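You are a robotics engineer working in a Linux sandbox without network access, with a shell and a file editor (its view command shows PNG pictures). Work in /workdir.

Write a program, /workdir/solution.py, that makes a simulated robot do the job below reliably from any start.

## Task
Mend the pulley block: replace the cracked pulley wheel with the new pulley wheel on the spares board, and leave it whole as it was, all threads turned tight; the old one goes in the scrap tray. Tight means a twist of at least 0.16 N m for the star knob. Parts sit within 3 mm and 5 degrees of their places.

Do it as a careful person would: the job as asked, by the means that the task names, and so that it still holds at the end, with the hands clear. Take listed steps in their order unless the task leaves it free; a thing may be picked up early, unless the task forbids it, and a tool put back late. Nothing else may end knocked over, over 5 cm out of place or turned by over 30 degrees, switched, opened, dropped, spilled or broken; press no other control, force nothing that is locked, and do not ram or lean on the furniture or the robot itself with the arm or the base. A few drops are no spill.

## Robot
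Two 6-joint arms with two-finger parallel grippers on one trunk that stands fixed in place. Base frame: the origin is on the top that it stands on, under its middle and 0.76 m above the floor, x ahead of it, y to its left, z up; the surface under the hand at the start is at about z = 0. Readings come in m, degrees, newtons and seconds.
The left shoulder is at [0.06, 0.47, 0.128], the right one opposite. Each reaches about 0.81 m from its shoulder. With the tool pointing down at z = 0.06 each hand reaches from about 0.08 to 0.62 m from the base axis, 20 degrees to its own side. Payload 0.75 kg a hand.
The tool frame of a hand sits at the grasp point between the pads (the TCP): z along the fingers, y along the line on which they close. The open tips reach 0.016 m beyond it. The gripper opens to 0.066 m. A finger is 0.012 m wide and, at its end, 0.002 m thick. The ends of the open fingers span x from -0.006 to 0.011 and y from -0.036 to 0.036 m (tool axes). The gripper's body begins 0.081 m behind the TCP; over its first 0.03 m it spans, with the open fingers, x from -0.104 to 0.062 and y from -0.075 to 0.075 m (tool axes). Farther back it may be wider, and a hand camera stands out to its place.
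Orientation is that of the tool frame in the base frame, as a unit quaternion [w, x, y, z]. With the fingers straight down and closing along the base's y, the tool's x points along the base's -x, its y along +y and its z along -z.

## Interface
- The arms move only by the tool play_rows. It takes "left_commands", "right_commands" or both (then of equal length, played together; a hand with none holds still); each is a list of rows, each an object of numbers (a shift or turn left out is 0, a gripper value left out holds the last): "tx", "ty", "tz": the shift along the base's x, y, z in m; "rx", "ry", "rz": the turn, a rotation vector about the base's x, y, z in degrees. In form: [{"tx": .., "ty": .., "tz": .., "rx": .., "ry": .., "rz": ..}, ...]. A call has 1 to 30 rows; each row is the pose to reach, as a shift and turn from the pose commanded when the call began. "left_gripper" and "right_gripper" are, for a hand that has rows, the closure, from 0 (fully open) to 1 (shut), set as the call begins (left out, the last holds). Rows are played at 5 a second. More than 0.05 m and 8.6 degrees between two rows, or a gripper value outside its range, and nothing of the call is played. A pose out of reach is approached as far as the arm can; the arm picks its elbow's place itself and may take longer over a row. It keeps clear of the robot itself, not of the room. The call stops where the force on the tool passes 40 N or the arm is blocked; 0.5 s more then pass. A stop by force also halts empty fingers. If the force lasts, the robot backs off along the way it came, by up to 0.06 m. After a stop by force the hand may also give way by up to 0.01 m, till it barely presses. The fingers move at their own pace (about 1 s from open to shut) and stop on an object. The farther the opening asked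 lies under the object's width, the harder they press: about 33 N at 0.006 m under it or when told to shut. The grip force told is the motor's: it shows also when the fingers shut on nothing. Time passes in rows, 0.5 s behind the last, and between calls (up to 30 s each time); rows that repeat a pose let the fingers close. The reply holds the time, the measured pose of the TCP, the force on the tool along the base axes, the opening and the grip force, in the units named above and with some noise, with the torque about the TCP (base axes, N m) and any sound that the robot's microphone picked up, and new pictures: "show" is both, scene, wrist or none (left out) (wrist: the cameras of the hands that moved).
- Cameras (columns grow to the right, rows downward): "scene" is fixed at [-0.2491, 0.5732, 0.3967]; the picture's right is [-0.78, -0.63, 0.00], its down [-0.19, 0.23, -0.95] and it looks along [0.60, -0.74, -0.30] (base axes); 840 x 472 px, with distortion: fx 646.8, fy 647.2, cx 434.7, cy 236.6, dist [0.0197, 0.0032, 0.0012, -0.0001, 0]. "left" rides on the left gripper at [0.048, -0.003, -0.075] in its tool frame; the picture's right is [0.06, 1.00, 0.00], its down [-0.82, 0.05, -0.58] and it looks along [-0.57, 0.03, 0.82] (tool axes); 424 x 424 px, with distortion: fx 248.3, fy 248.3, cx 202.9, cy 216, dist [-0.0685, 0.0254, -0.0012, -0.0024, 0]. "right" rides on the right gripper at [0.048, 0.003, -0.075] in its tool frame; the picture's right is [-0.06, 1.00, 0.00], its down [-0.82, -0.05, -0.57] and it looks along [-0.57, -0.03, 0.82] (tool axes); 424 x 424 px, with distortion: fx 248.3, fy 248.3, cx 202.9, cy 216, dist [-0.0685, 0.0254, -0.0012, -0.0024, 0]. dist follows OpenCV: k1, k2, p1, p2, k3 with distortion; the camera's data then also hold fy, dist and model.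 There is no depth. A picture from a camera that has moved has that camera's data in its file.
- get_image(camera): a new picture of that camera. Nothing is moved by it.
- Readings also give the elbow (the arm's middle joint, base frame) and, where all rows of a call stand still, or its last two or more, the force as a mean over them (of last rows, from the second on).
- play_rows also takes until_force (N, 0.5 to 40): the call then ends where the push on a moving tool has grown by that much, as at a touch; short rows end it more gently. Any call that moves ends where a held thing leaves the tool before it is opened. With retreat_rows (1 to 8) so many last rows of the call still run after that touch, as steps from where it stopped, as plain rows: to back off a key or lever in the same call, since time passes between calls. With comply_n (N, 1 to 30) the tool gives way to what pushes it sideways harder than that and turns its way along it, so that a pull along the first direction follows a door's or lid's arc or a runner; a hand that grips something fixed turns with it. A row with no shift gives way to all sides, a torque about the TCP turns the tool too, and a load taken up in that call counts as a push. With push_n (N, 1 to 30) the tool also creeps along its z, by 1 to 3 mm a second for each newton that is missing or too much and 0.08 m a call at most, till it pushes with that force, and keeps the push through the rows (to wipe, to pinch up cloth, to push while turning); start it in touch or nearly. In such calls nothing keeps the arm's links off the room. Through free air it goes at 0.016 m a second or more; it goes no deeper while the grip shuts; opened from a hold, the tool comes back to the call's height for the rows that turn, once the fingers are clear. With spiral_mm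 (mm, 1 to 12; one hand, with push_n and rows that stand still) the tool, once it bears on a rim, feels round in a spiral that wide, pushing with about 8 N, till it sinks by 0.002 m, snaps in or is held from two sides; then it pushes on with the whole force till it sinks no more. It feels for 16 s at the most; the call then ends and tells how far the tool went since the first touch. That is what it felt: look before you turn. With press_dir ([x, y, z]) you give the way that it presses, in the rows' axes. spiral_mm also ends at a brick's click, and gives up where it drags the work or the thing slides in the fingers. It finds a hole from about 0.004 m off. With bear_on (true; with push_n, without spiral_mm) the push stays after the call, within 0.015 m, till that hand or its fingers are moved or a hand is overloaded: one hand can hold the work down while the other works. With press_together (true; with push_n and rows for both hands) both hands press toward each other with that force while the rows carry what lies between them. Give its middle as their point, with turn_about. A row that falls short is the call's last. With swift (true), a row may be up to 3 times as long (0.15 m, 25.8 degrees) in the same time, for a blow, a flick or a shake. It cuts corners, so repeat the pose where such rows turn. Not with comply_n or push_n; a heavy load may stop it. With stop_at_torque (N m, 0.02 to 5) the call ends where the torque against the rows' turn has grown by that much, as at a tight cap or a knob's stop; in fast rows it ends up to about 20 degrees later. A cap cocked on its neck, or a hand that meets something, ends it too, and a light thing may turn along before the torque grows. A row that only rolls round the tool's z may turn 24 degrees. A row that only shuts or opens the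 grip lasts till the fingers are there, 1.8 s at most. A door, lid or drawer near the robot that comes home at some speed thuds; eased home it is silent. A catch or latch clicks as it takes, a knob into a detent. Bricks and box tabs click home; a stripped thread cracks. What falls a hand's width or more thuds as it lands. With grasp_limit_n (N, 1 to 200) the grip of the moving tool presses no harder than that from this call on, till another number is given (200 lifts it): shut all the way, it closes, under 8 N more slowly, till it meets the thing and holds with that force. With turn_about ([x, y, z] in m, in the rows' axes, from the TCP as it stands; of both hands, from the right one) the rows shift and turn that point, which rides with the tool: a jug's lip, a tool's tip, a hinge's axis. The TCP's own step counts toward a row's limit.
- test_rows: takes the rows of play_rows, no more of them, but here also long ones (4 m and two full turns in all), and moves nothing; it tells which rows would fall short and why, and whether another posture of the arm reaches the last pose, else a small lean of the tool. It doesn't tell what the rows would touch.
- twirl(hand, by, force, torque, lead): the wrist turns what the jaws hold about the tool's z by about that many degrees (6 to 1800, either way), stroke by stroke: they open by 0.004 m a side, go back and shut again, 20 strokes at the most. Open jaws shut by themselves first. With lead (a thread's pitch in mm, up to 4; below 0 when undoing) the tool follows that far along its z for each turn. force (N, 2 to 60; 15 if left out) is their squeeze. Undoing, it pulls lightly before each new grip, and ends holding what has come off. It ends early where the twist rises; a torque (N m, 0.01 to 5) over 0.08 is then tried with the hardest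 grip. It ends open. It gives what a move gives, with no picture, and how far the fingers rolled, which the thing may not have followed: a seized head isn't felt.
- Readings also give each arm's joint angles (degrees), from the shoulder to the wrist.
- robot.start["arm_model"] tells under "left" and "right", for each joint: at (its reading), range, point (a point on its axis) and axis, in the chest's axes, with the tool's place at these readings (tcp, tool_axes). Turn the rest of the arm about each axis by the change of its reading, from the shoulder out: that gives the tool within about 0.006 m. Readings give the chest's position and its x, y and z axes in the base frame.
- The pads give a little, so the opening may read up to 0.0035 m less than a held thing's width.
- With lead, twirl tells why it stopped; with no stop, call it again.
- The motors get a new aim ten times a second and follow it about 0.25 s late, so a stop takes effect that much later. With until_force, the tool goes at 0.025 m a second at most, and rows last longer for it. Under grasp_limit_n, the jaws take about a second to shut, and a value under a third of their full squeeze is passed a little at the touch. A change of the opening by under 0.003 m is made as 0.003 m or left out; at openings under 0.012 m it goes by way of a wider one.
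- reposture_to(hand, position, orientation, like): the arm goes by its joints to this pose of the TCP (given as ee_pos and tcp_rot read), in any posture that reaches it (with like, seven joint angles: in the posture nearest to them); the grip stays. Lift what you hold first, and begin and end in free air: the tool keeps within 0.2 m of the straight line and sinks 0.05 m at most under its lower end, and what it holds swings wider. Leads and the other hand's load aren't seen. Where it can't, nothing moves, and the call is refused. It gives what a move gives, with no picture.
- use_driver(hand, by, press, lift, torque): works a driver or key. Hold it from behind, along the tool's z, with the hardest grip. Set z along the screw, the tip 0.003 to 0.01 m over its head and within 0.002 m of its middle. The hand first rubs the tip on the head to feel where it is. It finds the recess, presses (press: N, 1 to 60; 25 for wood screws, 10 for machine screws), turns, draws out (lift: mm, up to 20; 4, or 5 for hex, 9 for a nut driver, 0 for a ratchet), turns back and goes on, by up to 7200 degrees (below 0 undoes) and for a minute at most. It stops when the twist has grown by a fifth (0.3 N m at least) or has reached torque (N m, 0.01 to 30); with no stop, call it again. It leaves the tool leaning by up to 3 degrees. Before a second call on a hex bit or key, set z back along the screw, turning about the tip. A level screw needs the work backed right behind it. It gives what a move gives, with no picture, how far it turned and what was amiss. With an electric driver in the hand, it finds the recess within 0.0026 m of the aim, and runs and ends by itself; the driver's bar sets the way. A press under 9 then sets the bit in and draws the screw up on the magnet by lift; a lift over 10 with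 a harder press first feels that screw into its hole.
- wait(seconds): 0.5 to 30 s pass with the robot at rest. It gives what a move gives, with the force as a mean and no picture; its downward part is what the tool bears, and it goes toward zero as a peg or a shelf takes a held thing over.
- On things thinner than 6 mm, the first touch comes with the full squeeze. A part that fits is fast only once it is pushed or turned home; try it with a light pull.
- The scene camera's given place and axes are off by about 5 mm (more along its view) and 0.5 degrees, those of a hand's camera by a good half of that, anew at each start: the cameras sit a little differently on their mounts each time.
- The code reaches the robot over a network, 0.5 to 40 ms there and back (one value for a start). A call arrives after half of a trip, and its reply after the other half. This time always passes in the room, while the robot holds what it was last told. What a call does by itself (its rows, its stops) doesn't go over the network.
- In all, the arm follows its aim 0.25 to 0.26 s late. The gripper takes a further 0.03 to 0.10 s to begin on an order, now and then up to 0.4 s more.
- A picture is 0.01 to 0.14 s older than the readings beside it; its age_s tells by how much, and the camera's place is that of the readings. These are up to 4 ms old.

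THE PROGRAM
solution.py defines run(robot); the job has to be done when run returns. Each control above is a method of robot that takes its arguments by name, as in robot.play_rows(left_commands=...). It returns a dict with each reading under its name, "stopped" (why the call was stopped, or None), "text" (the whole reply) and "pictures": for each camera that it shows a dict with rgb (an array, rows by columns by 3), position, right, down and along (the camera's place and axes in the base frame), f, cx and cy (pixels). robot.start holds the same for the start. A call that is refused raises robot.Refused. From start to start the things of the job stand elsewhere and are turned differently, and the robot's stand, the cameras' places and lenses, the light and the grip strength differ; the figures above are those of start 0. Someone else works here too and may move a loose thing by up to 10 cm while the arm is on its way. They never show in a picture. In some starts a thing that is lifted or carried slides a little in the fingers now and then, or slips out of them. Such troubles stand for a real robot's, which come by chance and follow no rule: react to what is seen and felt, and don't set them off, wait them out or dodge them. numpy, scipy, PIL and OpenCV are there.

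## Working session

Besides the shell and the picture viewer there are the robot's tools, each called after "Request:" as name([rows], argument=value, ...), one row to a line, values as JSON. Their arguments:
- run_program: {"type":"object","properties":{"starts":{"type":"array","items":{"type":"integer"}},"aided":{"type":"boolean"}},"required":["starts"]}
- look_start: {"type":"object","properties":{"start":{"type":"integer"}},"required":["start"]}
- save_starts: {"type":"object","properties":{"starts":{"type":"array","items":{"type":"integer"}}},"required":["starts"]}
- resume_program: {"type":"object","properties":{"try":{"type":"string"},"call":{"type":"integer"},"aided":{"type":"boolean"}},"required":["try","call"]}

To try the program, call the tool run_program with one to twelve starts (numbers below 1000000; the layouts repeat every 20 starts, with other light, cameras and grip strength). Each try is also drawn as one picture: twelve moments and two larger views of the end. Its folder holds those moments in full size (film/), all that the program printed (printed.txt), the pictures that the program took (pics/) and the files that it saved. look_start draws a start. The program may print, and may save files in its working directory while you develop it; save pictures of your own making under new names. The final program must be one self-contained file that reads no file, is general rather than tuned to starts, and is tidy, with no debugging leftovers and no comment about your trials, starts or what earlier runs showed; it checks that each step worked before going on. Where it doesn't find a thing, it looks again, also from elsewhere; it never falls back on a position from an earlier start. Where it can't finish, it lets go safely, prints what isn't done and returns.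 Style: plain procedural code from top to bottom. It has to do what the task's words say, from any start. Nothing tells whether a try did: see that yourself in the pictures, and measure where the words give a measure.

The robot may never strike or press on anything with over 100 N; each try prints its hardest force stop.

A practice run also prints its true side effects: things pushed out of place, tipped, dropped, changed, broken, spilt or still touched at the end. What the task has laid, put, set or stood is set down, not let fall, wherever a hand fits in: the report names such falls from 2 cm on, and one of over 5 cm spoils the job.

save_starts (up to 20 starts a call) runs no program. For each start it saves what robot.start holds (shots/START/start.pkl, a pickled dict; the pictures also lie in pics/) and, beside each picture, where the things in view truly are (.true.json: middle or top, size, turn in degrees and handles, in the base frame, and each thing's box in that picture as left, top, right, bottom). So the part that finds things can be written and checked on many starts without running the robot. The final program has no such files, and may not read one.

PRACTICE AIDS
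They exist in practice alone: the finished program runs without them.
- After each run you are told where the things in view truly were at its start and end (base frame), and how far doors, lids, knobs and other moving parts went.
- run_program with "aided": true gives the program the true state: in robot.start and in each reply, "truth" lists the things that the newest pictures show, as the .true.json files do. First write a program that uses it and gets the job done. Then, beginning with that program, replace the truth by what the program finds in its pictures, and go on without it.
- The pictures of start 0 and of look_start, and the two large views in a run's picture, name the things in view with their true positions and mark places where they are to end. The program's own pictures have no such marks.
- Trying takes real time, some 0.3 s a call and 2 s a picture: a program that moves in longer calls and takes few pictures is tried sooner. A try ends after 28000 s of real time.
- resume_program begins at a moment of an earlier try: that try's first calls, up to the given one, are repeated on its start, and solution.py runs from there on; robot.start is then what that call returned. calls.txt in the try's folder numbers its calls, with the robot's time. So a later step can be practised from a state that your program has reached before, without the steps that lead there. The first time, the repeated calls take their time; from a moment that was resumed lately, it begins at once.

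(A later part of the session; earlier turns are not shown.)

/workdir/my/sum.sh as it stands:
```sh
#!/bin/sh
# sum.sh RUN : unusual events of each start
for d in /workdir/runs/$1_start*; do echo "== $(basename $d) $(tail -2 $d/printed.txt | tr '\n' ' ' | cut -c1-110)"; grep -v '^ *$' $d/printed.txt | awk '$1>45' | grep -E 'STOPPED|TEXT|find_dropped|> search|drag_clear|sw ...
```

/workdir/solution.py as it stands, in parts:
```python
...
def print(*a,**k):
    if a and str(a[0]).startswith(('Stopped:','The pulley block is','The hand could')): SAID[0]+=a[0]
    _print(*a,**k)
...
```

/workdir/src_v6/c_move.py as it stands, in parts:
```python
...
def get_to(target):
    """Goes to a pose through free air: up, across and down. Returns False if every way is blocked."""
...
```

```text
truly, at the start (base frame, m): pulley bracket middle [0.23, -0.156, 0.038], turned -111.0 degrees; pulley wheel middle [0.248, -0.109, 0.031], turned -111.0 degrees; nylon washer middle [0.248, -0.109, 0.062], turned -111.0 degrees; pulley wheel middle [0.268, -0.458, 0.019], turned -143.0 degrees; nylon washer middle [0.212, -0.203, 0.062], turned -111.0 degrees; cover plate middle [0.23, -0.156, 0.054], turned -111.0 degrees; star knob middle [0.248, -0.109, 0.079], turned -111.0 degrees; star knob middle [0.212, -0.203, 0.079], turned -111.0 degrees; cracked pulley wheel middle [0.212, -0.203, 0.031], turned -111.0 degrees; scrap top [0.265, 0.069, 0.004], turned -100.0 degrees; table box left latch middle [0.337, -0.577, 0.119], turned to 148.0 degrees (shut 0.0, open 150.0); spares board middle [0.309, -0.442, 0.011], turned -89.0 degrees; pulley block leaflet middle [0.501, -0.302, 0.133], turned -92.0 degrees; sports vest middle [0.52, 0.607, 0.037], its own corners (two of the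 hem, then the upper outer ends) [[0.314, 0.647, 0.002], [0.743, 0.584, 0.009], [0.614, 0.615, 0.041], [0.388, 0.648, 0.04]], the middle of its top edge [0.496, 0.621, 0.072], 30% lying open; shorts middle [0.539, 0.509, 0.01], its own corners (two of the hem, then the upper outer ends) [[0.277, 0.606, 0.002], [0.327, 0.375, 0.002], [0.792, 0.438, 0.014], [0.737, 0.636, 0.002]], the middle of its top edge [0.772, 0.519, 0.006], 49% lying open; tee shirt middle [0.536, 0.31, 0.022], its own corners (two of the hem, then the upper outer ends) [[0.791, 0.196, 0.003], [0.791, 0.358, 0.009], [0.446, 0.405, 0.035], [0.435, 0.203, 0.046]], the middle of its top edge [0.315, 0.314, 0.008], 34% lying open
truly, at the end (base frame, m): pulley bracket middle [0.219, -0.165, 0.038], turned -116.0 degrees; pulley wheel middle [0.241, -0.12, 0.031], turned -117.0 degrees; nylon washer middle [0.241, -0.12, 0.062], turned -116.0 degrees; pulley wheel middle [0.197, -0.21, 0.031], turned -146.0 degrees; nylon washer middle [0.198, -0.21, 0.062], turned -124.0 degrees; cover plate middle [0.219, -0.165, 0.054], turned -116.0 degrees; star knob middle [0.241, -0.12, 0.079], turned 133.0 degrees; star knob middle [0.198, -0.21, 0.079], turned 139.0 degrees; cracked pulley wheel middle [0.259, 0.055, 0.014], turned -110.0 degrees; scrap top [0.265, 0.069, 0.004], turned -100.0 degrees; pulley block leaflet middle [0.501, -0.302, 0.133], turned -92.0 degrees; spares board middle [0.308, -0.442, 0.011], turned -89.0 degrees; sports vest middle [0.52, 0.607, 0.037], its own corners (two of the hem, then the upper outer ends) [[0.314, 0.647, 0.002], [0.743, 0.584, 0.009], [0.614, 0.615, 0.041], [0.388, 0.648, 0.04]], the middle of its top edge [0.496, 0.621, 0.072], 30% lying open; shorts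 middle [0.539, 0.509, 0.01], its own corners (two of the hem, then the upper outer ends) [[0.277, 0.606, 0.002], [0.327, 0.375, 0.002], [0.792, 0.438, 0.014], [0.737, 0.636, 0.002]], the middle of its top edge [0.772, 0.519, 0.006], 49% lying open; tee shirt middle [0.536, 0.31, 0.022], its own corners (two of the hem, then the upper outer ends) [[0.791, 0.196, 0.003], [0.791, 0.358, 0.009], [0.446, 0.405, 0.035], [0.435, 0.203, 0.046]], the middle of its top edge [0.315, 0.314, 0.008], 34% lying open; table box left latch middle [0.337, -0.577, 0.119], turned to 148.0 degrees (shut 0.0, open 150.0)
truly, parts that move: table box left latch turns from 0 (shut) to 150 (open) degrees: 148 at the start, 148 to 148 on the way, 148 at the end
                                                                                                                                                                                                                                                                                                                                                                                                                                                                                                                                                                                                                                                                                                                                                                                                                                                                                                                                                                                                                                                                                                                                                                                                                                                                                                                                                                                                                                                                                                                                                                                                                                                                                                                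                                                                                                                                                                                                                                                                                                                                                                                                                                                                                                                                                                                                                                                                                                                                                                      
done The pulley block is mended, and the cracked wheel lies in the scrap tray.
calls 632 real 864 sim 1322.1

start 142: the program ran to its end; ended at 1377 s after 651 calls; force stops 0; side effects: none; picture: runs/040_start142/film.png
truly, at the start (base frame, m): pulley bracket middle [0.19, -0.08, 0.038], turned -93.0 degrees; pulley wheel middle [0.193, -0.03, 0.031], turned -93.0 degrees; nylon washer middle [0.193, -0.03, 0.062], turned -93.0 degrees; pulley wheel middle [0.3, -0.331, 0.018], turned 107.0 degrees; nylon washer middle [0.188, -0.129, 0.062], turned -93.0 degrees; cover plate middle [0.19, -0.08, 0.054], turned -93.0 degrees; star knob middle [0.193, -0.03, 0.079], turned -93.0 degrees; star knob middle [0.188, -0.129, 0.079], turned -93.0 degrees; cracked pulley wheel middle [0.188, -0.129, 0.031], turned -93.0 degrees; scrap top [0.2, 0.132, 0.004], turned -101.0 degrees; pulley block leaflet middle [0.506, -0.012, 0.133], turned -110.0 degrees; scrap tray middle [0.2, 0.132, 0.016], turned -101.0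 degrees; spares board middle [0.319, -0.392, 0.011], turned -75.0 degrees; table box left latch middle [0.287, -0.527, 0.119], turned to 148.0 degrees (shut 0.0, open 150.0)
truly, at the end (base frame, m): pulley bracket middle [0.185, -0.088, 0.038], turned -93.0 degrees; pulley wheel middle [0.187, -0.038, 0.031], turned -93.0 degrees; nylon washer middle [0.187, -0.038, 0.062], turned -93.0 degrees; pulley wheel middle [0.182, -0.137, 0.031], turned 83.0 degrees; nylon washer middle [0.182, -0.137, 0.062], turned -94.0 degrees; cover plate middle [0.185, -0.087, 0.054], turned -93.0 degrees; star knob middle [0.187, -0.038, 0.079], turned 147.0 degrees; star knob middle [0.182, -0.137, 0.079], turned 149.0 degrees; cracked pulley wheel middle [0.196, 0.118, 0.014], turned -104.0 degrees; scrap top [0.2, 0.132, 0.004], turned -101.0 degrees; spares board middle [0.319, -0.392, 0.011], turned -75.0 degrees; table box left latch middle [0.287, -0.527, 0.119], turned to 148.0 degrees (shut 0.0, open 150.0); tee shirt middle [0.486, 0.36, 0.022], its own corners (two of the hem, then the upper outer ends) [[0.741, 0.246, 0.003], [0.74, 0.409, 0.009], [0.396, 0.455, 0.035], [0.385, 0.253, 0.046]], the middle of its top edge [0.265, 0.364, 0.008], 34% lying open; pulley block leaflet middle [0.506, -0.012, 0.133], turned -110.0 degrees; shorts middle [0.489, 0.559, 0.01], its own corners (two of the hem, then the upper outer ends) [[0.227, 0.656, 0.002], [0.277, 0.425, 0.002], [0.742, 0.488, 0.014], [0.687, 0.686, 0.002]], the middle of its top edge [0.722, 0.57, 0.006], 49% lying open; sports vest middle [0.47, 0.657, 0.037], its own corners (two of the hem, then the upper outer ends) [[0.264, 0.697, 0.002], [0.693, 0.634, 0.009], [0.563, 0.665, 0.041], [0.338, 0.698, 0.04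]], the middle of its top edge [0.446, 0.671, 0.072], 30% lying open
truly, parts that move: table box left latch turns from 0 (shut) to 150 (open) degrees: 148 at the start, 148 to 148 on the way, 148 at the end
                                                                                                                                                                                                                                                                                                                                                                                                                                                                                                                                                                                                                                                                                                                                                                                                                                                                                                                                                                                                                                                                                                                                                                                                                                                                                                                                                                                                                                                                                                                                                                                                                                                                                                                                                                                                                                                                                                                                                                                                                                                                                                                                                                                                                                                                           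                                                                                                                                                                                                           
done The pulley block is mended, and the cracked wheel lies in the scrap tray.
calls 651 real 866 sim 1376.9

start 143: the program ran to its end; ended at 1504 s after 692 calls; force stops 0; side effects: none; picture: runs/040_start143/film.png
truly, at the start (base frame, m): pulley bracket middle [0.181, -0.086, 0.038], turned -59.0 degrees; pulley wheel middle [0.155, -0.043, 0.031], turned -59.0 degrees; nylon washer middle [0.155, -0.043, 0.062], turned -59.0 degrees; pulley wheel middle [0.226, -0.424, 0.016], turned 87.0 degrees; nylon washer middle [0.207, -0.128, 0.062], turned -59.0 degrees; cover plate middle [0.181, -0.086, 0.054], turned -59.0 degrees; star knob middle [0.155, -0.043, 0.079], turned -59.0 degrees; star knob middle [0.207, -0.128, 0.079], turned -59.0 degrees; cracked pulley wheel middle [0.207, -0.129, 0.031], turned -59.0 degrees; scrap top [0.197, 0.151, 0.004], turned -61.0 degrees; pulley block leaflet middle [0.509, -0.088, 0.133], turned -97.0 degrees; scrap tray middle [0.197, 0.151, 0.016], turned -61.0 degrees; spares board middle [0.3, -0.429, 0.011], turned -109.0 degrees; tee shirt middle [0.486, 0.36, 0.022], its own corners (two of the hem, then the upper outer ends) [[0.741, 0.246, 0.003], [0.741, 0.408, 0.009], [0.396, 0.455, 0.035], [0.385, 0.253, 0.046]], the middle of its top edge [0.265, 0.364, 0.008], 34% lying open; table box left latch middle [0.287, -0.527, 0.119], turned to 148.0 degrees (shut 0.0, open 150.0)
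truly, at the end (base frame, m): pulley bracket middle [0.182, -0.103, 0.038], turned -59.0 degrees; pulley wheel middle [0.157, -0.06, 0.031], turned -59.0 degrees; nylon washer middle [0.156, -0.06, 0.062], turned -89.0 degrees; pulley wheel middle [0.208, -0.146, 0.031], turned 139.0 degrees; nylon washer middle [0.208, -0.146, 0.062], turned -91.0 degrees; cover plate middle [0.182, -0.103, 0.054], turned -59.0 degrees; star knob middle [0.157, -0.06, 0.079], turned 155.0 degrees; star knob middle [0.208, -0.146, 0.079], turned -151.0 degrees; cracked pulley wheel middle [0.192, 0.135, 0.014], turned -102.0 degrees; spares board middle [0.3, -0.429, 0.011], turned -109.0 degrees; table box left latch middle [0.287, -0.527, 0.119], turned to 148.0 degrees (shut 0.0, open 150.0); pulley block leaflet middle [0.509, -0.088, 0.133], turned -97.0 degrees; tee shirt middle [0.486, 0.36, 0.022], its own corners (two of the hem, then the upper outer ends) [[0.741, 0.246, 0.003], [0.741, 0.408, 0.009], [0.396, 0.455, 0.035], [0.385, 0.253, 0.046]], the middle of its top edge [0.265, 0.364, 0.008], 34% lying open; shorts middle [0.489, 0.559, 0.01], its own corners (two of the hem, then the upper outer ends) [[0.227, 0.656, 0.002], [0.277, 0.425, 0.002], [0.742, 0.488, 0.014], [0.687, 0.686, 0.002]], the middle of its top edge [0.722, 0.569, 0.006], 49% lying open; scrap tray middle [0.197, 0.152, 0.016], turned -61.0 degrees
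truly, parts that move: table box left latch turns from 0 (shut) to 150 (open) degrees: 148 at the start, 148 to 148 on the way, 148 at the end
                                                                                                                                                                                                                                                                                                                                                                                                                                                                                                                                                                                                                                                                                                                                                                                                                                                                                                                                                                                                                                                                                                                                                                                                                                                                                                                                                                                                                                                                                                                                                                                                                                                                                                                                                                                                                                                                                                                                                                                                                                                                                                                                                                                                                                                                                                                                                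                                                                                                                                      
done The pulley block is mended, and the cracked wheel lies in the scrap tray.
calls 692 real 935 sim 1503.6

start 144: the program ran to its end; ended at 1412 s after 670 calls; force stops 0; side effects: none; picture: runs/040_start144/film.png
truly, at the start (base frame, m): pulley bracket middle [0.388, -0.184, 0.038], turned -103.0 degrees; brass spacer middle [0.399, -0.135, 0.046], turned -103.0 degrees; pulley wheel middle [0.399, -0.135, 0.031], turned -103.0 degrees; nylon washer middle [0.399, -0.135, 0.062], turned -103.0 degrees; brass spacer middle [0.376, -0.233, 0.046], turned -103.0 degrees; pulley wheel middle [0.375, -0.456, 0.019], turned 115.0 degrees; nylon washer middle [0.376, -0.233, 0.062], turned -103.0 degrees; cover plate middle [0.388, -0.184, 0.054], turned -103.0 degrees; star knob middle [0.399, -0.135, 0.079], turned -103.0 degrees; star knob middle [0.376, -0.233, 0.079], turned -103.0 degrees; cracked pulley wheel middle [0.376, -0.233, 0.031], turned -103.0 degrees; scrap top [0.275, 0.108, 0.004], turned -90.0 degrees; table box left latch middle [0.337, -0.527, 0.119], turned to 148.0 degrees (shut 0.0, open 150.0); spares board middle [0.351, -0.415, 0.011], turned -99.0 degrees; tee shirt middle [0.536, 0.36, 0.022], its own corners (two of the hem, then the upper outer ends) [[0.791, 0.246, 0.003], [0.791, 0.408, 0.009], [0.446, 0.455, 0.035], [0.435, 0.253, 0.046]], the middle of its top edge [0.315, 0.364, 0.008], 34% lying open; shorts middle [0.539, 0.559, 0.01], its own corners (two of the hem, then the upper outer ends) [[0.277, 0.656, 0.002], [0.327, 0.425, 0.002], [0.792, 0.488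, 0.014], [0.737, 0.686, 0.002]], the middle of its top edge [0.772, 0.569, 0.006], 49% lying open
truly, at the end (base frame, m): pulley bracket middle [0.377, -0.186, 0.038], turned -103.0 degrees; brass spacer middle [0.389, -0.138, 0.046], turned -103.0 degrees; pulley wheel middle [0.389, -0.138, 0.031], turned -103.0 degrees; nylon washer middle [0.388, -0.137, 0.062], turned -102.0 degrees; brass spacer middle [0.366, -0.235, 0.046], turned -103.0 degrees; pulley wheel middle [0.366, -0.235, 0.031], turned 107.0 degrees; nylon washer middle [0.366, -0.235, 0.062], turned -103.0 degrees; cover plate middle [0.377, -0.186, 0.054], turned -103.0 degrees; star knob middle [0.389, -0.138, 0.079], turned 126.0 degrees; star knob middle [0.366, -0.235, 0.079], turned 117.0 degrees; cracked pulley wheel middle [0.269, 0.094, 0.014], turned -110.0 degrees; scrap top [0.275, 0.108, 0.004], turned -90.0 degrees; spares board middle [0.351, -0.415, 0.011], turned -99.0 degrees; table box left latch middle [0.337, -0.527, 0.119], turned to 148.0 degrees (shut 0.0, open 150.0); tee shirt middle [0.536, 0.36, 0.022], its own corners (two of the hem, then the upper outer ends) [[0.791, 0.246, 0.003], [0.791, 0.408, 0.009], [0.446, 0.455, 0.035], [0.435, 0.253, 0.046]], the middle of its top edge [0.315, 0.364, 0.008], 34% lying open; shorts middle [0.539, 0.559, 0.01], its own corners (two of the hem, then the upper outer ends) [[0.277, 0.656, 0.002], [0.327, 0.425, 0.002], [0.792, 0.488, 0.014], [0.737, 0.686, 0.002]], the middle of its top edge [0.772, 0.569, 0.006], 49% lying open
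truly, parts that move: table box left latch turns from 0 (shut) to 150 (open) degrees: 148 at the start, 148 to 148 on the way, 148 at the end
                                                                                                                                                                                                                                                                                                                                                                                                                                                                                                                                                                                                                                                                                                                                                                                                                                                                                                                                                                                                                                                                                                                                                                                                                                                                                                                                                                                                                                                                                                                                                                                                                                                                                                                                                                                                                                                                                                                                                                                                                                                                                                                                                                                                                                                                                                                                                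                                                                                                                                      
done The pulley block is mended, and the cracked wheel lies in the scrap tray.
calls 670 real 866 sim 1411.9

start 145: the program ran to its end; ended at 1461 s after 684 calls; force stops 0; side effects: none; picture: runs/040_start145/film.png
truly, at the start (base frame, m): pulley bracket middle [0.311, -0.174, 0.038], turned -104.0 degrees; pulley wheel middle [0.323, -0.125, 0.031], turned -104.0 degrees; nylon washer middle [0.323, -0.125, 0.062], turned -104.0 degrees; pulley wheel middle [0.375, -0.471, 0.019], turned 84.0 degrees; nylon washer middle [0.299, -0.222, 0.062], turned -104.0 degrees; cover plate middle [0.311, -0.174, 0.054], turned -104.0 degrees; star knob middle [0.323, -0.125, 0.079], turned -104.0 degrees; star knob middle [0.299, -0.222, 0.079], turned -104.0 degrees; cracked pulley wheel middle [0.299, -0.222, 0.031], turned -104.0 degrees; scrap top [0.284, 0.083, 0.004], turned -88.0 degrees; table box left latch middle [0.337, -0.577, 0.119], turned to 148.0 degrees (shut 0.0, open 150.0); scrap tray middle [0.284, 0.083, 0.016], turned -88.0 degrees; spares board middle [0.312, -0.437, 0.011], turned -83.0 degrees; pulley block leaflet middle [0.565, -0.067, 0.133], turned -94.0 degrees; storage box middle [0.34, -0.75, 0.08], turned -89.0 degrees; tee shirt middle [0.536, 0.31, 0.022], its own corners (two of the hem, then the upper outer ends) [[0.791, 0.196, 0.003], [0.791, 0.358, 0.009], [0.446, 0.405, 0.035], [0.435, 0.203, 0.046]], the middle of its top edge [0.315, 0.314, 0.008], 34% lying open
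truly, at the end (base frame, m): pulley bracket middle [0.304, -0.178, 0.038], turned -104.0 degrees; pulley wheel middle [0.316, -0.13, 0.031], turned -104.0 degrees; nylon washer middle [0.315, -0.13, 0.062], turned -105.0 degrees; pulley wheel middle [0.292, -0.227, 0.031], turned 47.0 degrees; nylon washer middle [0.292, -0.226, 0.062], turned -103.0 degrees; cover plate middle [0.303, -0.178, 0.054], turned -104.0 degrees; star knob middle [0.316, -0.13, 0.079], turned 125.0 degrees; star knob middle [0.292, -0.227, 0.079], turned 118.0 degrees; cracked pulley wheel middle [0.278, 0.069, 0.014], turned -113.0 degrees; scrap top [0.284, 0.083, 0.004], turned -88.0 degrees; spares board middle [0.312, -0.437, 0.011], turned -83.0 degrees; pulley block leaflet middle [0.565, -0.067, 0.133], turned -94.0 degrees; table box left latch middle [0.337, -0.577, 0.119], turned to 148.0 degrees (shut 0.0, open 150.0); shorts middle [0.539, 0.509, 0.01], its own corners (two of the hem, then the upper outer ends) [[0.277, 0.606, 0.002], [0.327, 0.375, 0.002], [0.792, 0.438, 0.014], [0.737, 0.636, 0.002]], the middle of its top edge [0.772, 0.519, 0.006], 49% lying open; tee shirt middle [0.536, 0.31, 0.022], its own corners (two of the hem, then the upper outer ends) [[0.791, 0.196, 0.003], [0.791, 0.358, 0.009], [0.446, 0.405, 0.035], [0.435, 0.203, 0.046]], the middle of its top edge [0.315, 0.314, 0.008], 34% lying open; sports vest middle [0.52, 0.607, 0.037], its own corners (two of the hem, then the upper outer ends) [[0.314, 0.647, 0.002], [0.743, 0.584, 0.009], [0.614, 0.615, 0.041], [0.388, 0.648, 0.04]], the middle of its top edge [0.496, 0.621, 0.072], 30% lying open
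truly, parts that move: table box left latch turns from 0 (shut) to 150 (open) degrees: 148 at the start, 148 to 148 on the way, 148 at the end; table box carry handle turns from 0 (shut) to 92 (open) degrees: -0 at the start, -0 to -0 on the way, -0 at the end
                                                                                                                                                                                                                                                                                                                                                                                                                                                                                                                                                                                                                                                                                                                                                                                                                                                                                                                                                                                                                                                                                                                                                                                                                                                                                                                                                                                                                                                                                                                                                                                                                                                                                                                                                                                                                                                                                                                                                                                                                                                                                                                                                                                                                          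                                                                                                                                                                                                                                                            
done The pulley block is mended, and the cracked wheel lies in the scrap tray.
calls 684 real 940 sim 1460.8

start 146: the program ran to its end; ended at 1387 s after 659 calls; force stops 0; side effects: none; picture: runs/040_start146/film.png
truly, at the start (base frame, m): pulley bracket middle [0.273, -0.113, 0.038], turned -93.0 degrees; brass spacer middle [0.276, -0.063, 0.046], turned -93.0 degrees; pulley wheel middle [0.276, -0.063, 0.031], turned -93.0 degrees; nylon washer middle [0.276, -0.063, 0.062], turned -93.0 degrees; brass spacer middle [0.27, -0.163, 0.046], turned -93.0 degrees; pulley wheel middle [0.202, -0.331, 0.018], turned 160.0 degrees; nylon washer middle [0.27, -0.163, 0.062], turned -93.0 degrees; cover plate middle [0.273, -0.113, 0.054], turned -93.0 degrees; star knob middle [0.276, -0.063, 0.079], turned -93.0 degrees; star knob middle [0.27, -0.163, 0.079], turned -93.0 degrees; cracked pulley wheel middle [0.27, -0.163, 0.031], turned -93.0 degrees; scrap top [0.196, 0.154, 0.004], turned -83.0 degrees; pulley block leaflet middle [0.508, -0.008, 0.133], turned -107.0 degrees; scrap tray middle [0.196, 0.154, 0.016], turned -83.0 degrees; spares board middle [0.268, -0.385, 0.011], turned -85.0 degrees; tee shirt middle [0.486, 0.36, 0.022], its own corners (two of the hem, then the upper outer ends) [[0.741, 0.246, 0.003], [0.74, 0.409, 0.009], [0.396, 0.455, 0.035], [0.385, 0.253, 0.046]], the middle of its top edge [0.265, 0.364, 0.008], 34% lying open
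truly, at the end (base frame, m): pulley bracket middle [0.265, -0.117, 0.038], turned -92.0 degrees; brass spacer middle [0.267, -0.067, 0.046], turned -92.0 degrees; pulley wheel middle [0.267, -0.067, 0.031], turned -92.0 degrees; nylon washer middle [0.267, -0.067, 0.062], turned -91.0 degrees; brass spacer middle [0.264, -0.166, 0.046], turned -92.0 degrees; pulley wheel middle [0.264, -0.167, 0.031], turned 177.0 degrees; nylon washer middle [0.263, -0.167, 0.062], turned -92.0 degrees; cover plate middle [0.265, -0.116, 0.054], turned -92.0 degrees; star knob middle [0.267, -0.067, 0.079], turned 139.0 degrees; star knob middle [0.263, -0.167, 0.079], turned 133.0 degrees; cracked pulley wheel middle [0.191, 0.14, 0.014], turned -103.0 degrees; scrap top [0.196, 0.154, 0.004], turned -83.0 degrees; spares board middle [0.268, -0.385, 0.011], turned -85.0 degrees; tee shirt middle [0.486, 0.36, 0.022], its own corners (two of the hem, then the upper outer ends) [[0.741, 0.246, 0.003], [0.74, 0.409, 0.009], [0.396, 0.455, 0.035], [0.385, 0.253, 0.046]], the middle of its top edge [0.265, 0.364, 0.008], 34% lying open; shorts middle [0.489, 0.559, 0.01], its own corners (two of the hem, then the upper outer ends) [[0.227, 0.656, 0.002], [0.277, 0.425, 0.002], [0.742, 0.488, 0.014], [0.687, 0.686, 0.002]], the middle of its top edge [0.722, 0.57, 0.006], 49% lying open; pulley block leaflet middle [0.508, -0.008, 0.133], turned -107.0 degrees
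                                                                                                                                                                                                                                                                                                                                                                                                                                                                                                                                                                                                                                                                                                                                                                                                                                                                                                                                                                                                                                                                                                                                                                                                                                                                                                                                                                                                                                                                                                                                                                                                                                                                                                                                                                                                                                                                                                                                                                                                                                                                                                                                                                                                                                                                                                                                                                                                                                                                                      
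done The pulley block is mended, and the cracked wheel lies in the scrap tray.
calls 659 real 920 sim 1386.7

start 152: the program ran to its end; ended at 1388 s after 650 calls; force stops 0; side effects: none; picture: runs/040_start152/film.png
truly, at the start (base frame, m): pulley bracket middle [0.214, -0.17, 0.038], turned -61.0 degrees; brass spacer middle [0.189, -0.126, 0.046], turned -61.0 degrees; pulley wheel middle [0.189, -0.126, 0.031], turned -61.0 degrees; nylon washer middle [0.189, -0.126, 0.062], turned -61.0 degrees; brass spacer middle [0.238, -0.214, 0.046], turned -61.0 degrees; pulley wheel middle [0.233, -0.457, 0.019], turned -66.0 degrees; nylon washer middle [0.238, -0.214, 0.062], turned -61.0 degrees; cover plate middle [0.214, -0.17, 0.054], turned -61.0 degrees; star knob middle [0.189, -0.126, 0.079], turned -61.0 degrees; star knob middle [0.238, -0.214, 0.079], turned -61.0 degrees; cracked pulley wheel middle [0.238, -0.214, 0.031], turned -61.0 degrees; shorts middle [0.489, 0.509, 0.01], its own corners (two of the hem, then the upper outer ends) [[0.227, 0.606, 0.002], [0.277, 0.375, 0.002], [0.742, 0.438, 0.014], [0.687, 0.636, 0.002]], the middle of its top edge [0.722, 0.519, 0.006], 49% lying open; sports vest middle [0.47, 0.607, 0.037], its own corners (two of the hem, then the upper outer ends) [[0.264, 0.647, 0.002], [0.693, 0.584, 0.009], [0.564, 0.615, 0.041], [0.338, 0.648, 0.04]], the middle of its top edge [0.446, 0.621, 0.072], 30% lying open; tee shirt middle [0.486, 0.31, 0.022], its own corners (two of the hem, then the upper outer ends) [[0.741, 0.196, 0.003], [0.741, 0.358, 0.009], [0.396, 0.405, 0.035], [0.385, 0.203, 0.046]], the middle of its top edge [0.265, 0.314, 0.008], 34% lying open; table box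 left latch middle [0.287, -0.577, 0.119], turned to 148.0 degrees (shut 0.0, open 150.0); spares board middle [0.259, -0.486, 0.011], turned -101.0 degrees
truly, at the end (base frame, m): pulley bracket middle [0.206, -0.178, 0.038], turned -61.0 degrees; brass spacer middle [0.182, -0.135, 0.046], turned -61.0 degrees; pulley wheel middle [0.182, -0.135, 0.031], turned -61.0 degrees; nylon washer middle [0.181, -0.135, 0.062], turned -60.0 degrees; brass spacer middle [0.231, -0.221, 0.046], turned -61.0 degrees; pulley wheel middle [0.231, -0.221, 0.031], turned 18.0 degrees; nylon washer middle [0.231, -0.221, 0.062], turned -60.0 degrees; cover plate middle [0.206, -0.178, 0.054], turned -60.0 degrees; star knob middle [0.182, -0.135, 0.079], turned -150.0 degrees; star knob middle [0.231, -0.222, 0.079], turned -170.0 degrees; cracked pulley wheel middle [0.203, 0.101, 0.014], turned -105.0 degrees; shorts middle [0.489, 0.509, 0.01], its own corners (two of the hem, then the upper outer ends) [[0.227, 0.606, 0.002], [0.277, 0.375, 0.002], [0.742, 0.438, 0.014], [0.687, 0.636, 0.002]], the middle of its top edge [0.722, 0.519, 0.006], 49% lying open; sports vest middle [0.47, 0.607, 0.037], its own corners (two of the hem, then the upper outer ends) [[0.264, 0.647, 0.002], [0.693, 0.584, 0.009], [0.564, 0.615, 0.041], [0.338, 0.648, 0.04]], the middle of its top edge [0.446, 0.621, 0.072], 30% lying open; tee shirt middle [0.486, 0.31, 0.022], its own corners (two of the hem, then the upper outer ends) [[0.741, 0.196, 0.003], [0.741, 0.358, 0.009], [0.396, 0.405, 0.035], [0.385, 0.203, 0.046]], the middle of its top edge [0.265, 0.314, 0.008], 34% lying open; pulley block leaflet middle [0.461, -0.066, 0.133], turned -96.0 degrees; spares board middle [0.26, -0.488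, 0.011], turned -100.0 degrees
truly, parts that move: table box left latch turns from 0 (shut) to 150 (open) degrees: 148 at the start, 148 to 148 on the way, 148 at the end
                                                                                                                                                                                                                                                                                                                                                                                                                                                                                                                                                                                                                                                                                                                                                                                                                                                                                                                                                                                                                                                                                                                                                                                                                                                                                                                                                                                                                                                                                                                                                                                                                                                                                                                                                                                                                                                                                                                                                                                                                                                                                                                                                                                                                                                                                                                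                                                                                                                                                                      
done The pulley block is mended, and the cracked wheel lies in the scrap tray.
calls 650 real 860 sim 1388.3

start 161: the program ran to its end; ended at 1358 s after 644 calls; force stops 0; side effects: none; picture: runs/040_start161/film.png
truly, at the start (base frame, m): pulley bracket middle [0.23, -0.156, 0.038], turned -111.0 degrees; pulley wheel middle [0.248, -0.109, 0.031], turned -111.0 degrees; nylon washer middle [0.248, -0.109, 0.062], turned -111.0 degrees; pulley wheel middle [0.268, -0.458, 0.019], turned -143.0 degrees; nylon washer middle [0.212, -0.203, 0.062], turned -111.0 degrees; cover plate middle [0.23, -0.156, 0.054], turned -111.0 degrees; star knob middle [0.248, -0.109, 0.079], turned -111.0 degrees; star knob middle [0.212, -0.203, 0.079], turned -111.0 degrees; cracked pulley wheel middle [0.212, -0.203, 0.031], turned -111.0 degrees; table box left latch middle [0.337, -0.577, 0.119], turned to 148.0 degrees (shut 0.0, open 150.0); spares board middle [0.309, -0.442, 0.011], turned -89.0 degrees; pulley block leaflet middle [0.501, -0.302, 0.133], turned -92.0 degrees; sports vest middle [0.52, 0.607, 0.037], its own corners (two of the hem, then the upper outer ends) [[0.314, 0.647, 0.002], [0.743, 0.584, 0.009], [0.614, 0.615, 0.041], [0.388, 0.648, 0.04]], the middle of its top edge [0.496, 0.621, 0.072], 30% lying open; shorts middle [0.539, 0.509, 0.01], its own corners (two of the hem, then the upper outer ends) [[0.277, 0.606, 0.002], [0.327, 0.375, 0.002], [0.792, 0.438, 0.014], [0.737, 0.636, 0.002]], the middle of its top edge [0.772, 0.519, 0.006],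 49% lying open; tee shirt middle [0.536, 0.31, 0.022], its own corners (two of the hem, then the upper outer ends) [[0.791, 0.196, 0.003], [0.791, 0.358, 0.009], [0.446, 0.405, 0.035], [0.435, 0.203, 0.046]], the middle of its top edge [0.315, 0.314, 0.008], 34% lying open; storage box middle [0.34, -0.75, 0.08], turned -89.0 degrees
truly, at the end (base frame, m): pulley bracket middle [0.226, -0.163, 0.038], turned -112.0 degrees; pulley wheel middle [0.245, -0.117, 0.031], turned -112.0 degrees; nylon washer middle [0.245, -0.117, 0.062], turned -112.0 degrees; pulley wheel middle [0.207, -0.209, 0.031], turned -142.0 degrees; nylon washer middle [0.206, -0.21, 0.062], turned -112.0 degrees; cover plate middle [0.226, -0.163, 0.054], turned -112.0 degrees; star knob middle [0.244, -0.117, 0.079], turned 136.0 degrees; star knob middle [0.207, -0.21, 0.079], turned 141.0 degrees; cracked pulley wheel middle [0.259, 0.053, 0.014], turned -110.0 degrees; pulley block leaflet middle [0.501, -0.302, 0.133], turned -92.0 degrees; spares board middle [0.308, -0.442, 0.011], turned -89.0 degrees; sports vest middle [0.52, 0.607, 0.037], its own corners (two of the hem, then the upper outer ends) [[0.314, 0.647, 0.002], [0.743, 0.584, 0.009], [0.614, 0.615, 0.041], [0.388, 0.648, 0.04]], the middle of its top edge [0.496, 0.621, 0.072], 30% lying open; shorts middle [0.539, 0.509, 0.01], its own corners (two of the hem, then the upper outer ends) [[0.277, 0.606, 0.002], [0.327, 0.375, 0.002], [0.792, 0.438, 0.014], [0.737, 0.636, 0.002]], the middle of its top edge [0.772, 0.519, 0.006], 49% lying open; tee shirt middle [0.536, 0.31, 0.022], its own corners (two of the hem, then the upper outer ends) [[0.791, 0.196, 0.003], [0.791, 0.358, 0.009], [0.446, 0.405, 0.035], [0.435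, 0.203, 0.046]], the middle of its top edge [0.315, 0.314, 0.008], 34% lying open; table box left latch middle [0.337, -0.577, 0.119], turned to 148.0 degrees (shut 0.0, open 150.0); scrap tray middle [0.265, 0.069, 0.016], turned -100.0 degrees
truly, parts that move: table box left latch turns from 0 (shut) to 150 (open) degrees: 148 at the start, 148 to 148 on the way, 148 at the end
                                                                                                                                                                                                                                                                                                                                                                                                                                                                                                                                                                                                                                                                                                                                                                                                                                                                                                                                                                                                                                                                                                                                                                                                                                                                                                                                                                                                                                                                                                                                                                                                                                                                                                                                                                                                                                                                                                                                                                                                                                                                                         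                                                                                                                                                                                                                                                                                                                                                                                             
done The pulley block is mended, and the cracked wheel lies in the scrap tray.
calls 644 real 863 sim 1358.4
```

```bash
cd /workdir
my/sum.sh 040 120 8
```

```text
== 040_start130 done The pulley block is mended, and the cracked wheel lies in the scrap tray. calls 652 real 849 sim 1384.5 
366 find(spacer, pic, <[ 319.3 -208.3   39.6] y93 t0.4>, 0.008, 6) -> None 19 0.68
446 find(washer, pic, <[ 319.4 -208.5   57.5] y93 t0.1>, 0.008, 6) -> None 16 0.41
549 release() -> None 74.5 67.1
645 release() -> None 66.2 67.1
651 release() -> None 66.2 67.1
== 040_start138 done The pulley block is mended, and the cracked wheel lies in the scrap tray. calls 633 real 873 sim 1388.5 
289 find(cracked wheel, pic, <[259.3 -47.8 100.4] y65 t0.4>, 0.008, 6) -> None 41 0.49
346 find(spacer, pic, <[ 227.9 -349.3   40.5] y63 t0.1>, 0.008, 6) -> None 20 0.62
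431 find(washer, pic, <[ 227.9 -349.3   57.7] y63 t0.2>, 0.008, 6) -> None 14 0.37
527 release() -> None 75.1 66.7
626 release() -> None 66.7 66.7
632 release() -> None 66.7 66.7
== 040_start139 done The pulley block is mended, and the cracked wheel lies in the scrap tray. calls 718 real 936 sim 1507.7 
340 > park(new wheel)
398 find(spacer, pic, <[ 234.9 -130.3   41. ] y114 t0.1>, 0.008, 6) -> None 17 0.65
499 > take_anew(star knob)
610 release() -> None 75.1 66.9
711 release() -> None 66.9 66.9
717 release() -> None 66.9 66.9
== 040_start140 done The pulley block is mended, and the cracked wheel lies in the scrap tray. calls 672 real 903 sim 1394.9 
311 find(cracked wheel, pic, <[286.8 152.6  95.8] y70 t0.7>, 0.008, 6) -> None 44 0.49
376 find(spacer, pic, <[ 221.  -118.7   41. ] y100 t0.3>, 0.008, 6) -> None 17 0.61
421 find(washer, pic, <[ 185.2 -239.2   15.7] y100 t0.4>, 0.008, 6) -> None 34 0.72
559 release() -> None 74.8 66.9
665 release() -> None 66.4 66.9
671 release() -> None 66.4 66.9
== 040_start141 done The pulley block is mended, and the cracked wheel lies in the scrap tray. calls 632 real 864 sim 1322.1 
346 find(spacer, pic, <[ 201.9 -209.5   41. ] y69 t0.3>, 0.008, 6) -> None 18 0.58
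533 release() -> None 74.9 66.7
625 release() -> None 66.5 66.7
631 release() -> None 66.5 66.7
== 040_start142 done The pulley block is mended, and the cracked wheel lies in the scrap tray. calls 651 real 866 sim 1376.9 
363 find(spacer, pic, <[ 188.1 -132.5   40.3] y87 t0.1>, 0.008, 6) -> None 17 0.74
416 find(washer, pic, <[193.3 -33.1  58.2] y87 t0.1>, 0.008, 6) -> None 14 0.40
441 find(washer, pic, <[ 187.7 -132.8   57.8] y86 t0.2>, 0.008, 6) -> None 17 0.46
550 release() -> None 75.3 66.8
644 release() -> None 66.7 66.8
650 release() -> None 66.7 66.8
== 040_start143 done The pulley block is mended, and the cracked wheel lies in the scrap tray. calls 692 real 935 sim 1503.6 
339 > park(new wheel)
586 release() -> None 75.2 67.2
685 release() -> None 67.0 67.2
691 release() -> None 67.0 67.2
== 040_start144 done The pulley block is mended, and the cracked wheel lies in the scrap tray. calls 670 real 866 sim 1411.9 
368 find(spacer, pic, <[ 363.7 -226.2   40.8] y78 t0.1>, 0.008, 6) -> None 18 0.53
449 find(washer, pic, <[ 363.6 -226.2   58. ] y78 t0.1>, 0.008, 6) -> None 19 0.50
552 release() -> None 75.3 66.7
663 release() -> None 67.0 66.7
669 release() -> None 67.0 66.7
== 040_start145 done The pulley block is mended, and the cracked wheel lies in the scrap tray. calls 684 real 940 sim 1460.8 
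222 find(washer, pic, <[ 164.  -175.4   42.5] y76 t0.3>, 0.008, 6) -> None 32 0.70
572 release() -> None 74.9 66.8
677 release() -> None 66.6 66.8
683 release() -> None 66.6 66.8
== 040_start146 done The pulley block is mended, and the cracked wheel lies in the scrap tray. calls 659 real 920 sim 1386.7 
318 > park(new wheel)
432 find(washer, pic, <[269.  -59.7  57.6] y89 t0.3>, 0.008, 6) -> None 23 0.72
457 find(washer, pic, <[ 266.6 -159.4   57.4] y89 t0.3>, 0.008, 6) -> None 12 0.30
555 release() -> None 74.8 66.7
652 release() -> None 66.6 66.7
658 release() -> None 66.6 66.7
== 040_start152 done The pulley block is mended, and the cracked wheel lies in the scrap tray. calls 650 real 860 sim 1388.3 
375 find(spacer, pic, <[ 234.  -208.3   41.7] y121 t0.3>, 0.008, 6) -> None 19 0.61
550 release() -> None 75.5 66.6
643 release() -> None 67.2 66.6
649 release() -> None 67.2 66.6
== 040_start161 done The pulley block is mended, and the cracked wheel lies in the scrap tray. calls 644 real 863 sim 1358.4 
358 find(spacer, pic, <[ 203.6 -206.7   40.6] y68 t0.1>, 0.008, 6) -> None 16 0.73
437 find(washer, pic, <[ 202.8 -207.6   57.9] y68 t0.1>, 0.008, 6) -> None 21 0.78
544 release() -> None 75.0 66.9
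637 release() -> None 66.6 66.9
643 release() -> None 66.6 66.9
```

```bash
cd /workdir && cat src/[a-z]_*.py > solution.py && python3 -m py_compile solution.py && awk 'length>120{print FILENAME": "FNR}' solution.py; python3 - <<'E'
import ast,re
src=open('/workdir/solution.py').read();t=ast.parse(src)
names=[n.name for n in t.body if isinstance(n,(ast.FunctionDef,ast.ClassDef))]+[x.id for n in t.body if isinstance(n,ast.Assign) for tg in n.targets for x in ast.walk(tg) if isinstance(x,ast.Name)]
print('unused',[n for n in names if len(re.findall(r'\b'+n+r'\b',src))<2],len(src.split('\n')))
print(re.findall(r'open\(|pickle|truth|trial|debug',src))
E
cp solution.py solution_v6_clean.py
```

```text
unused [] 1813
[]
```

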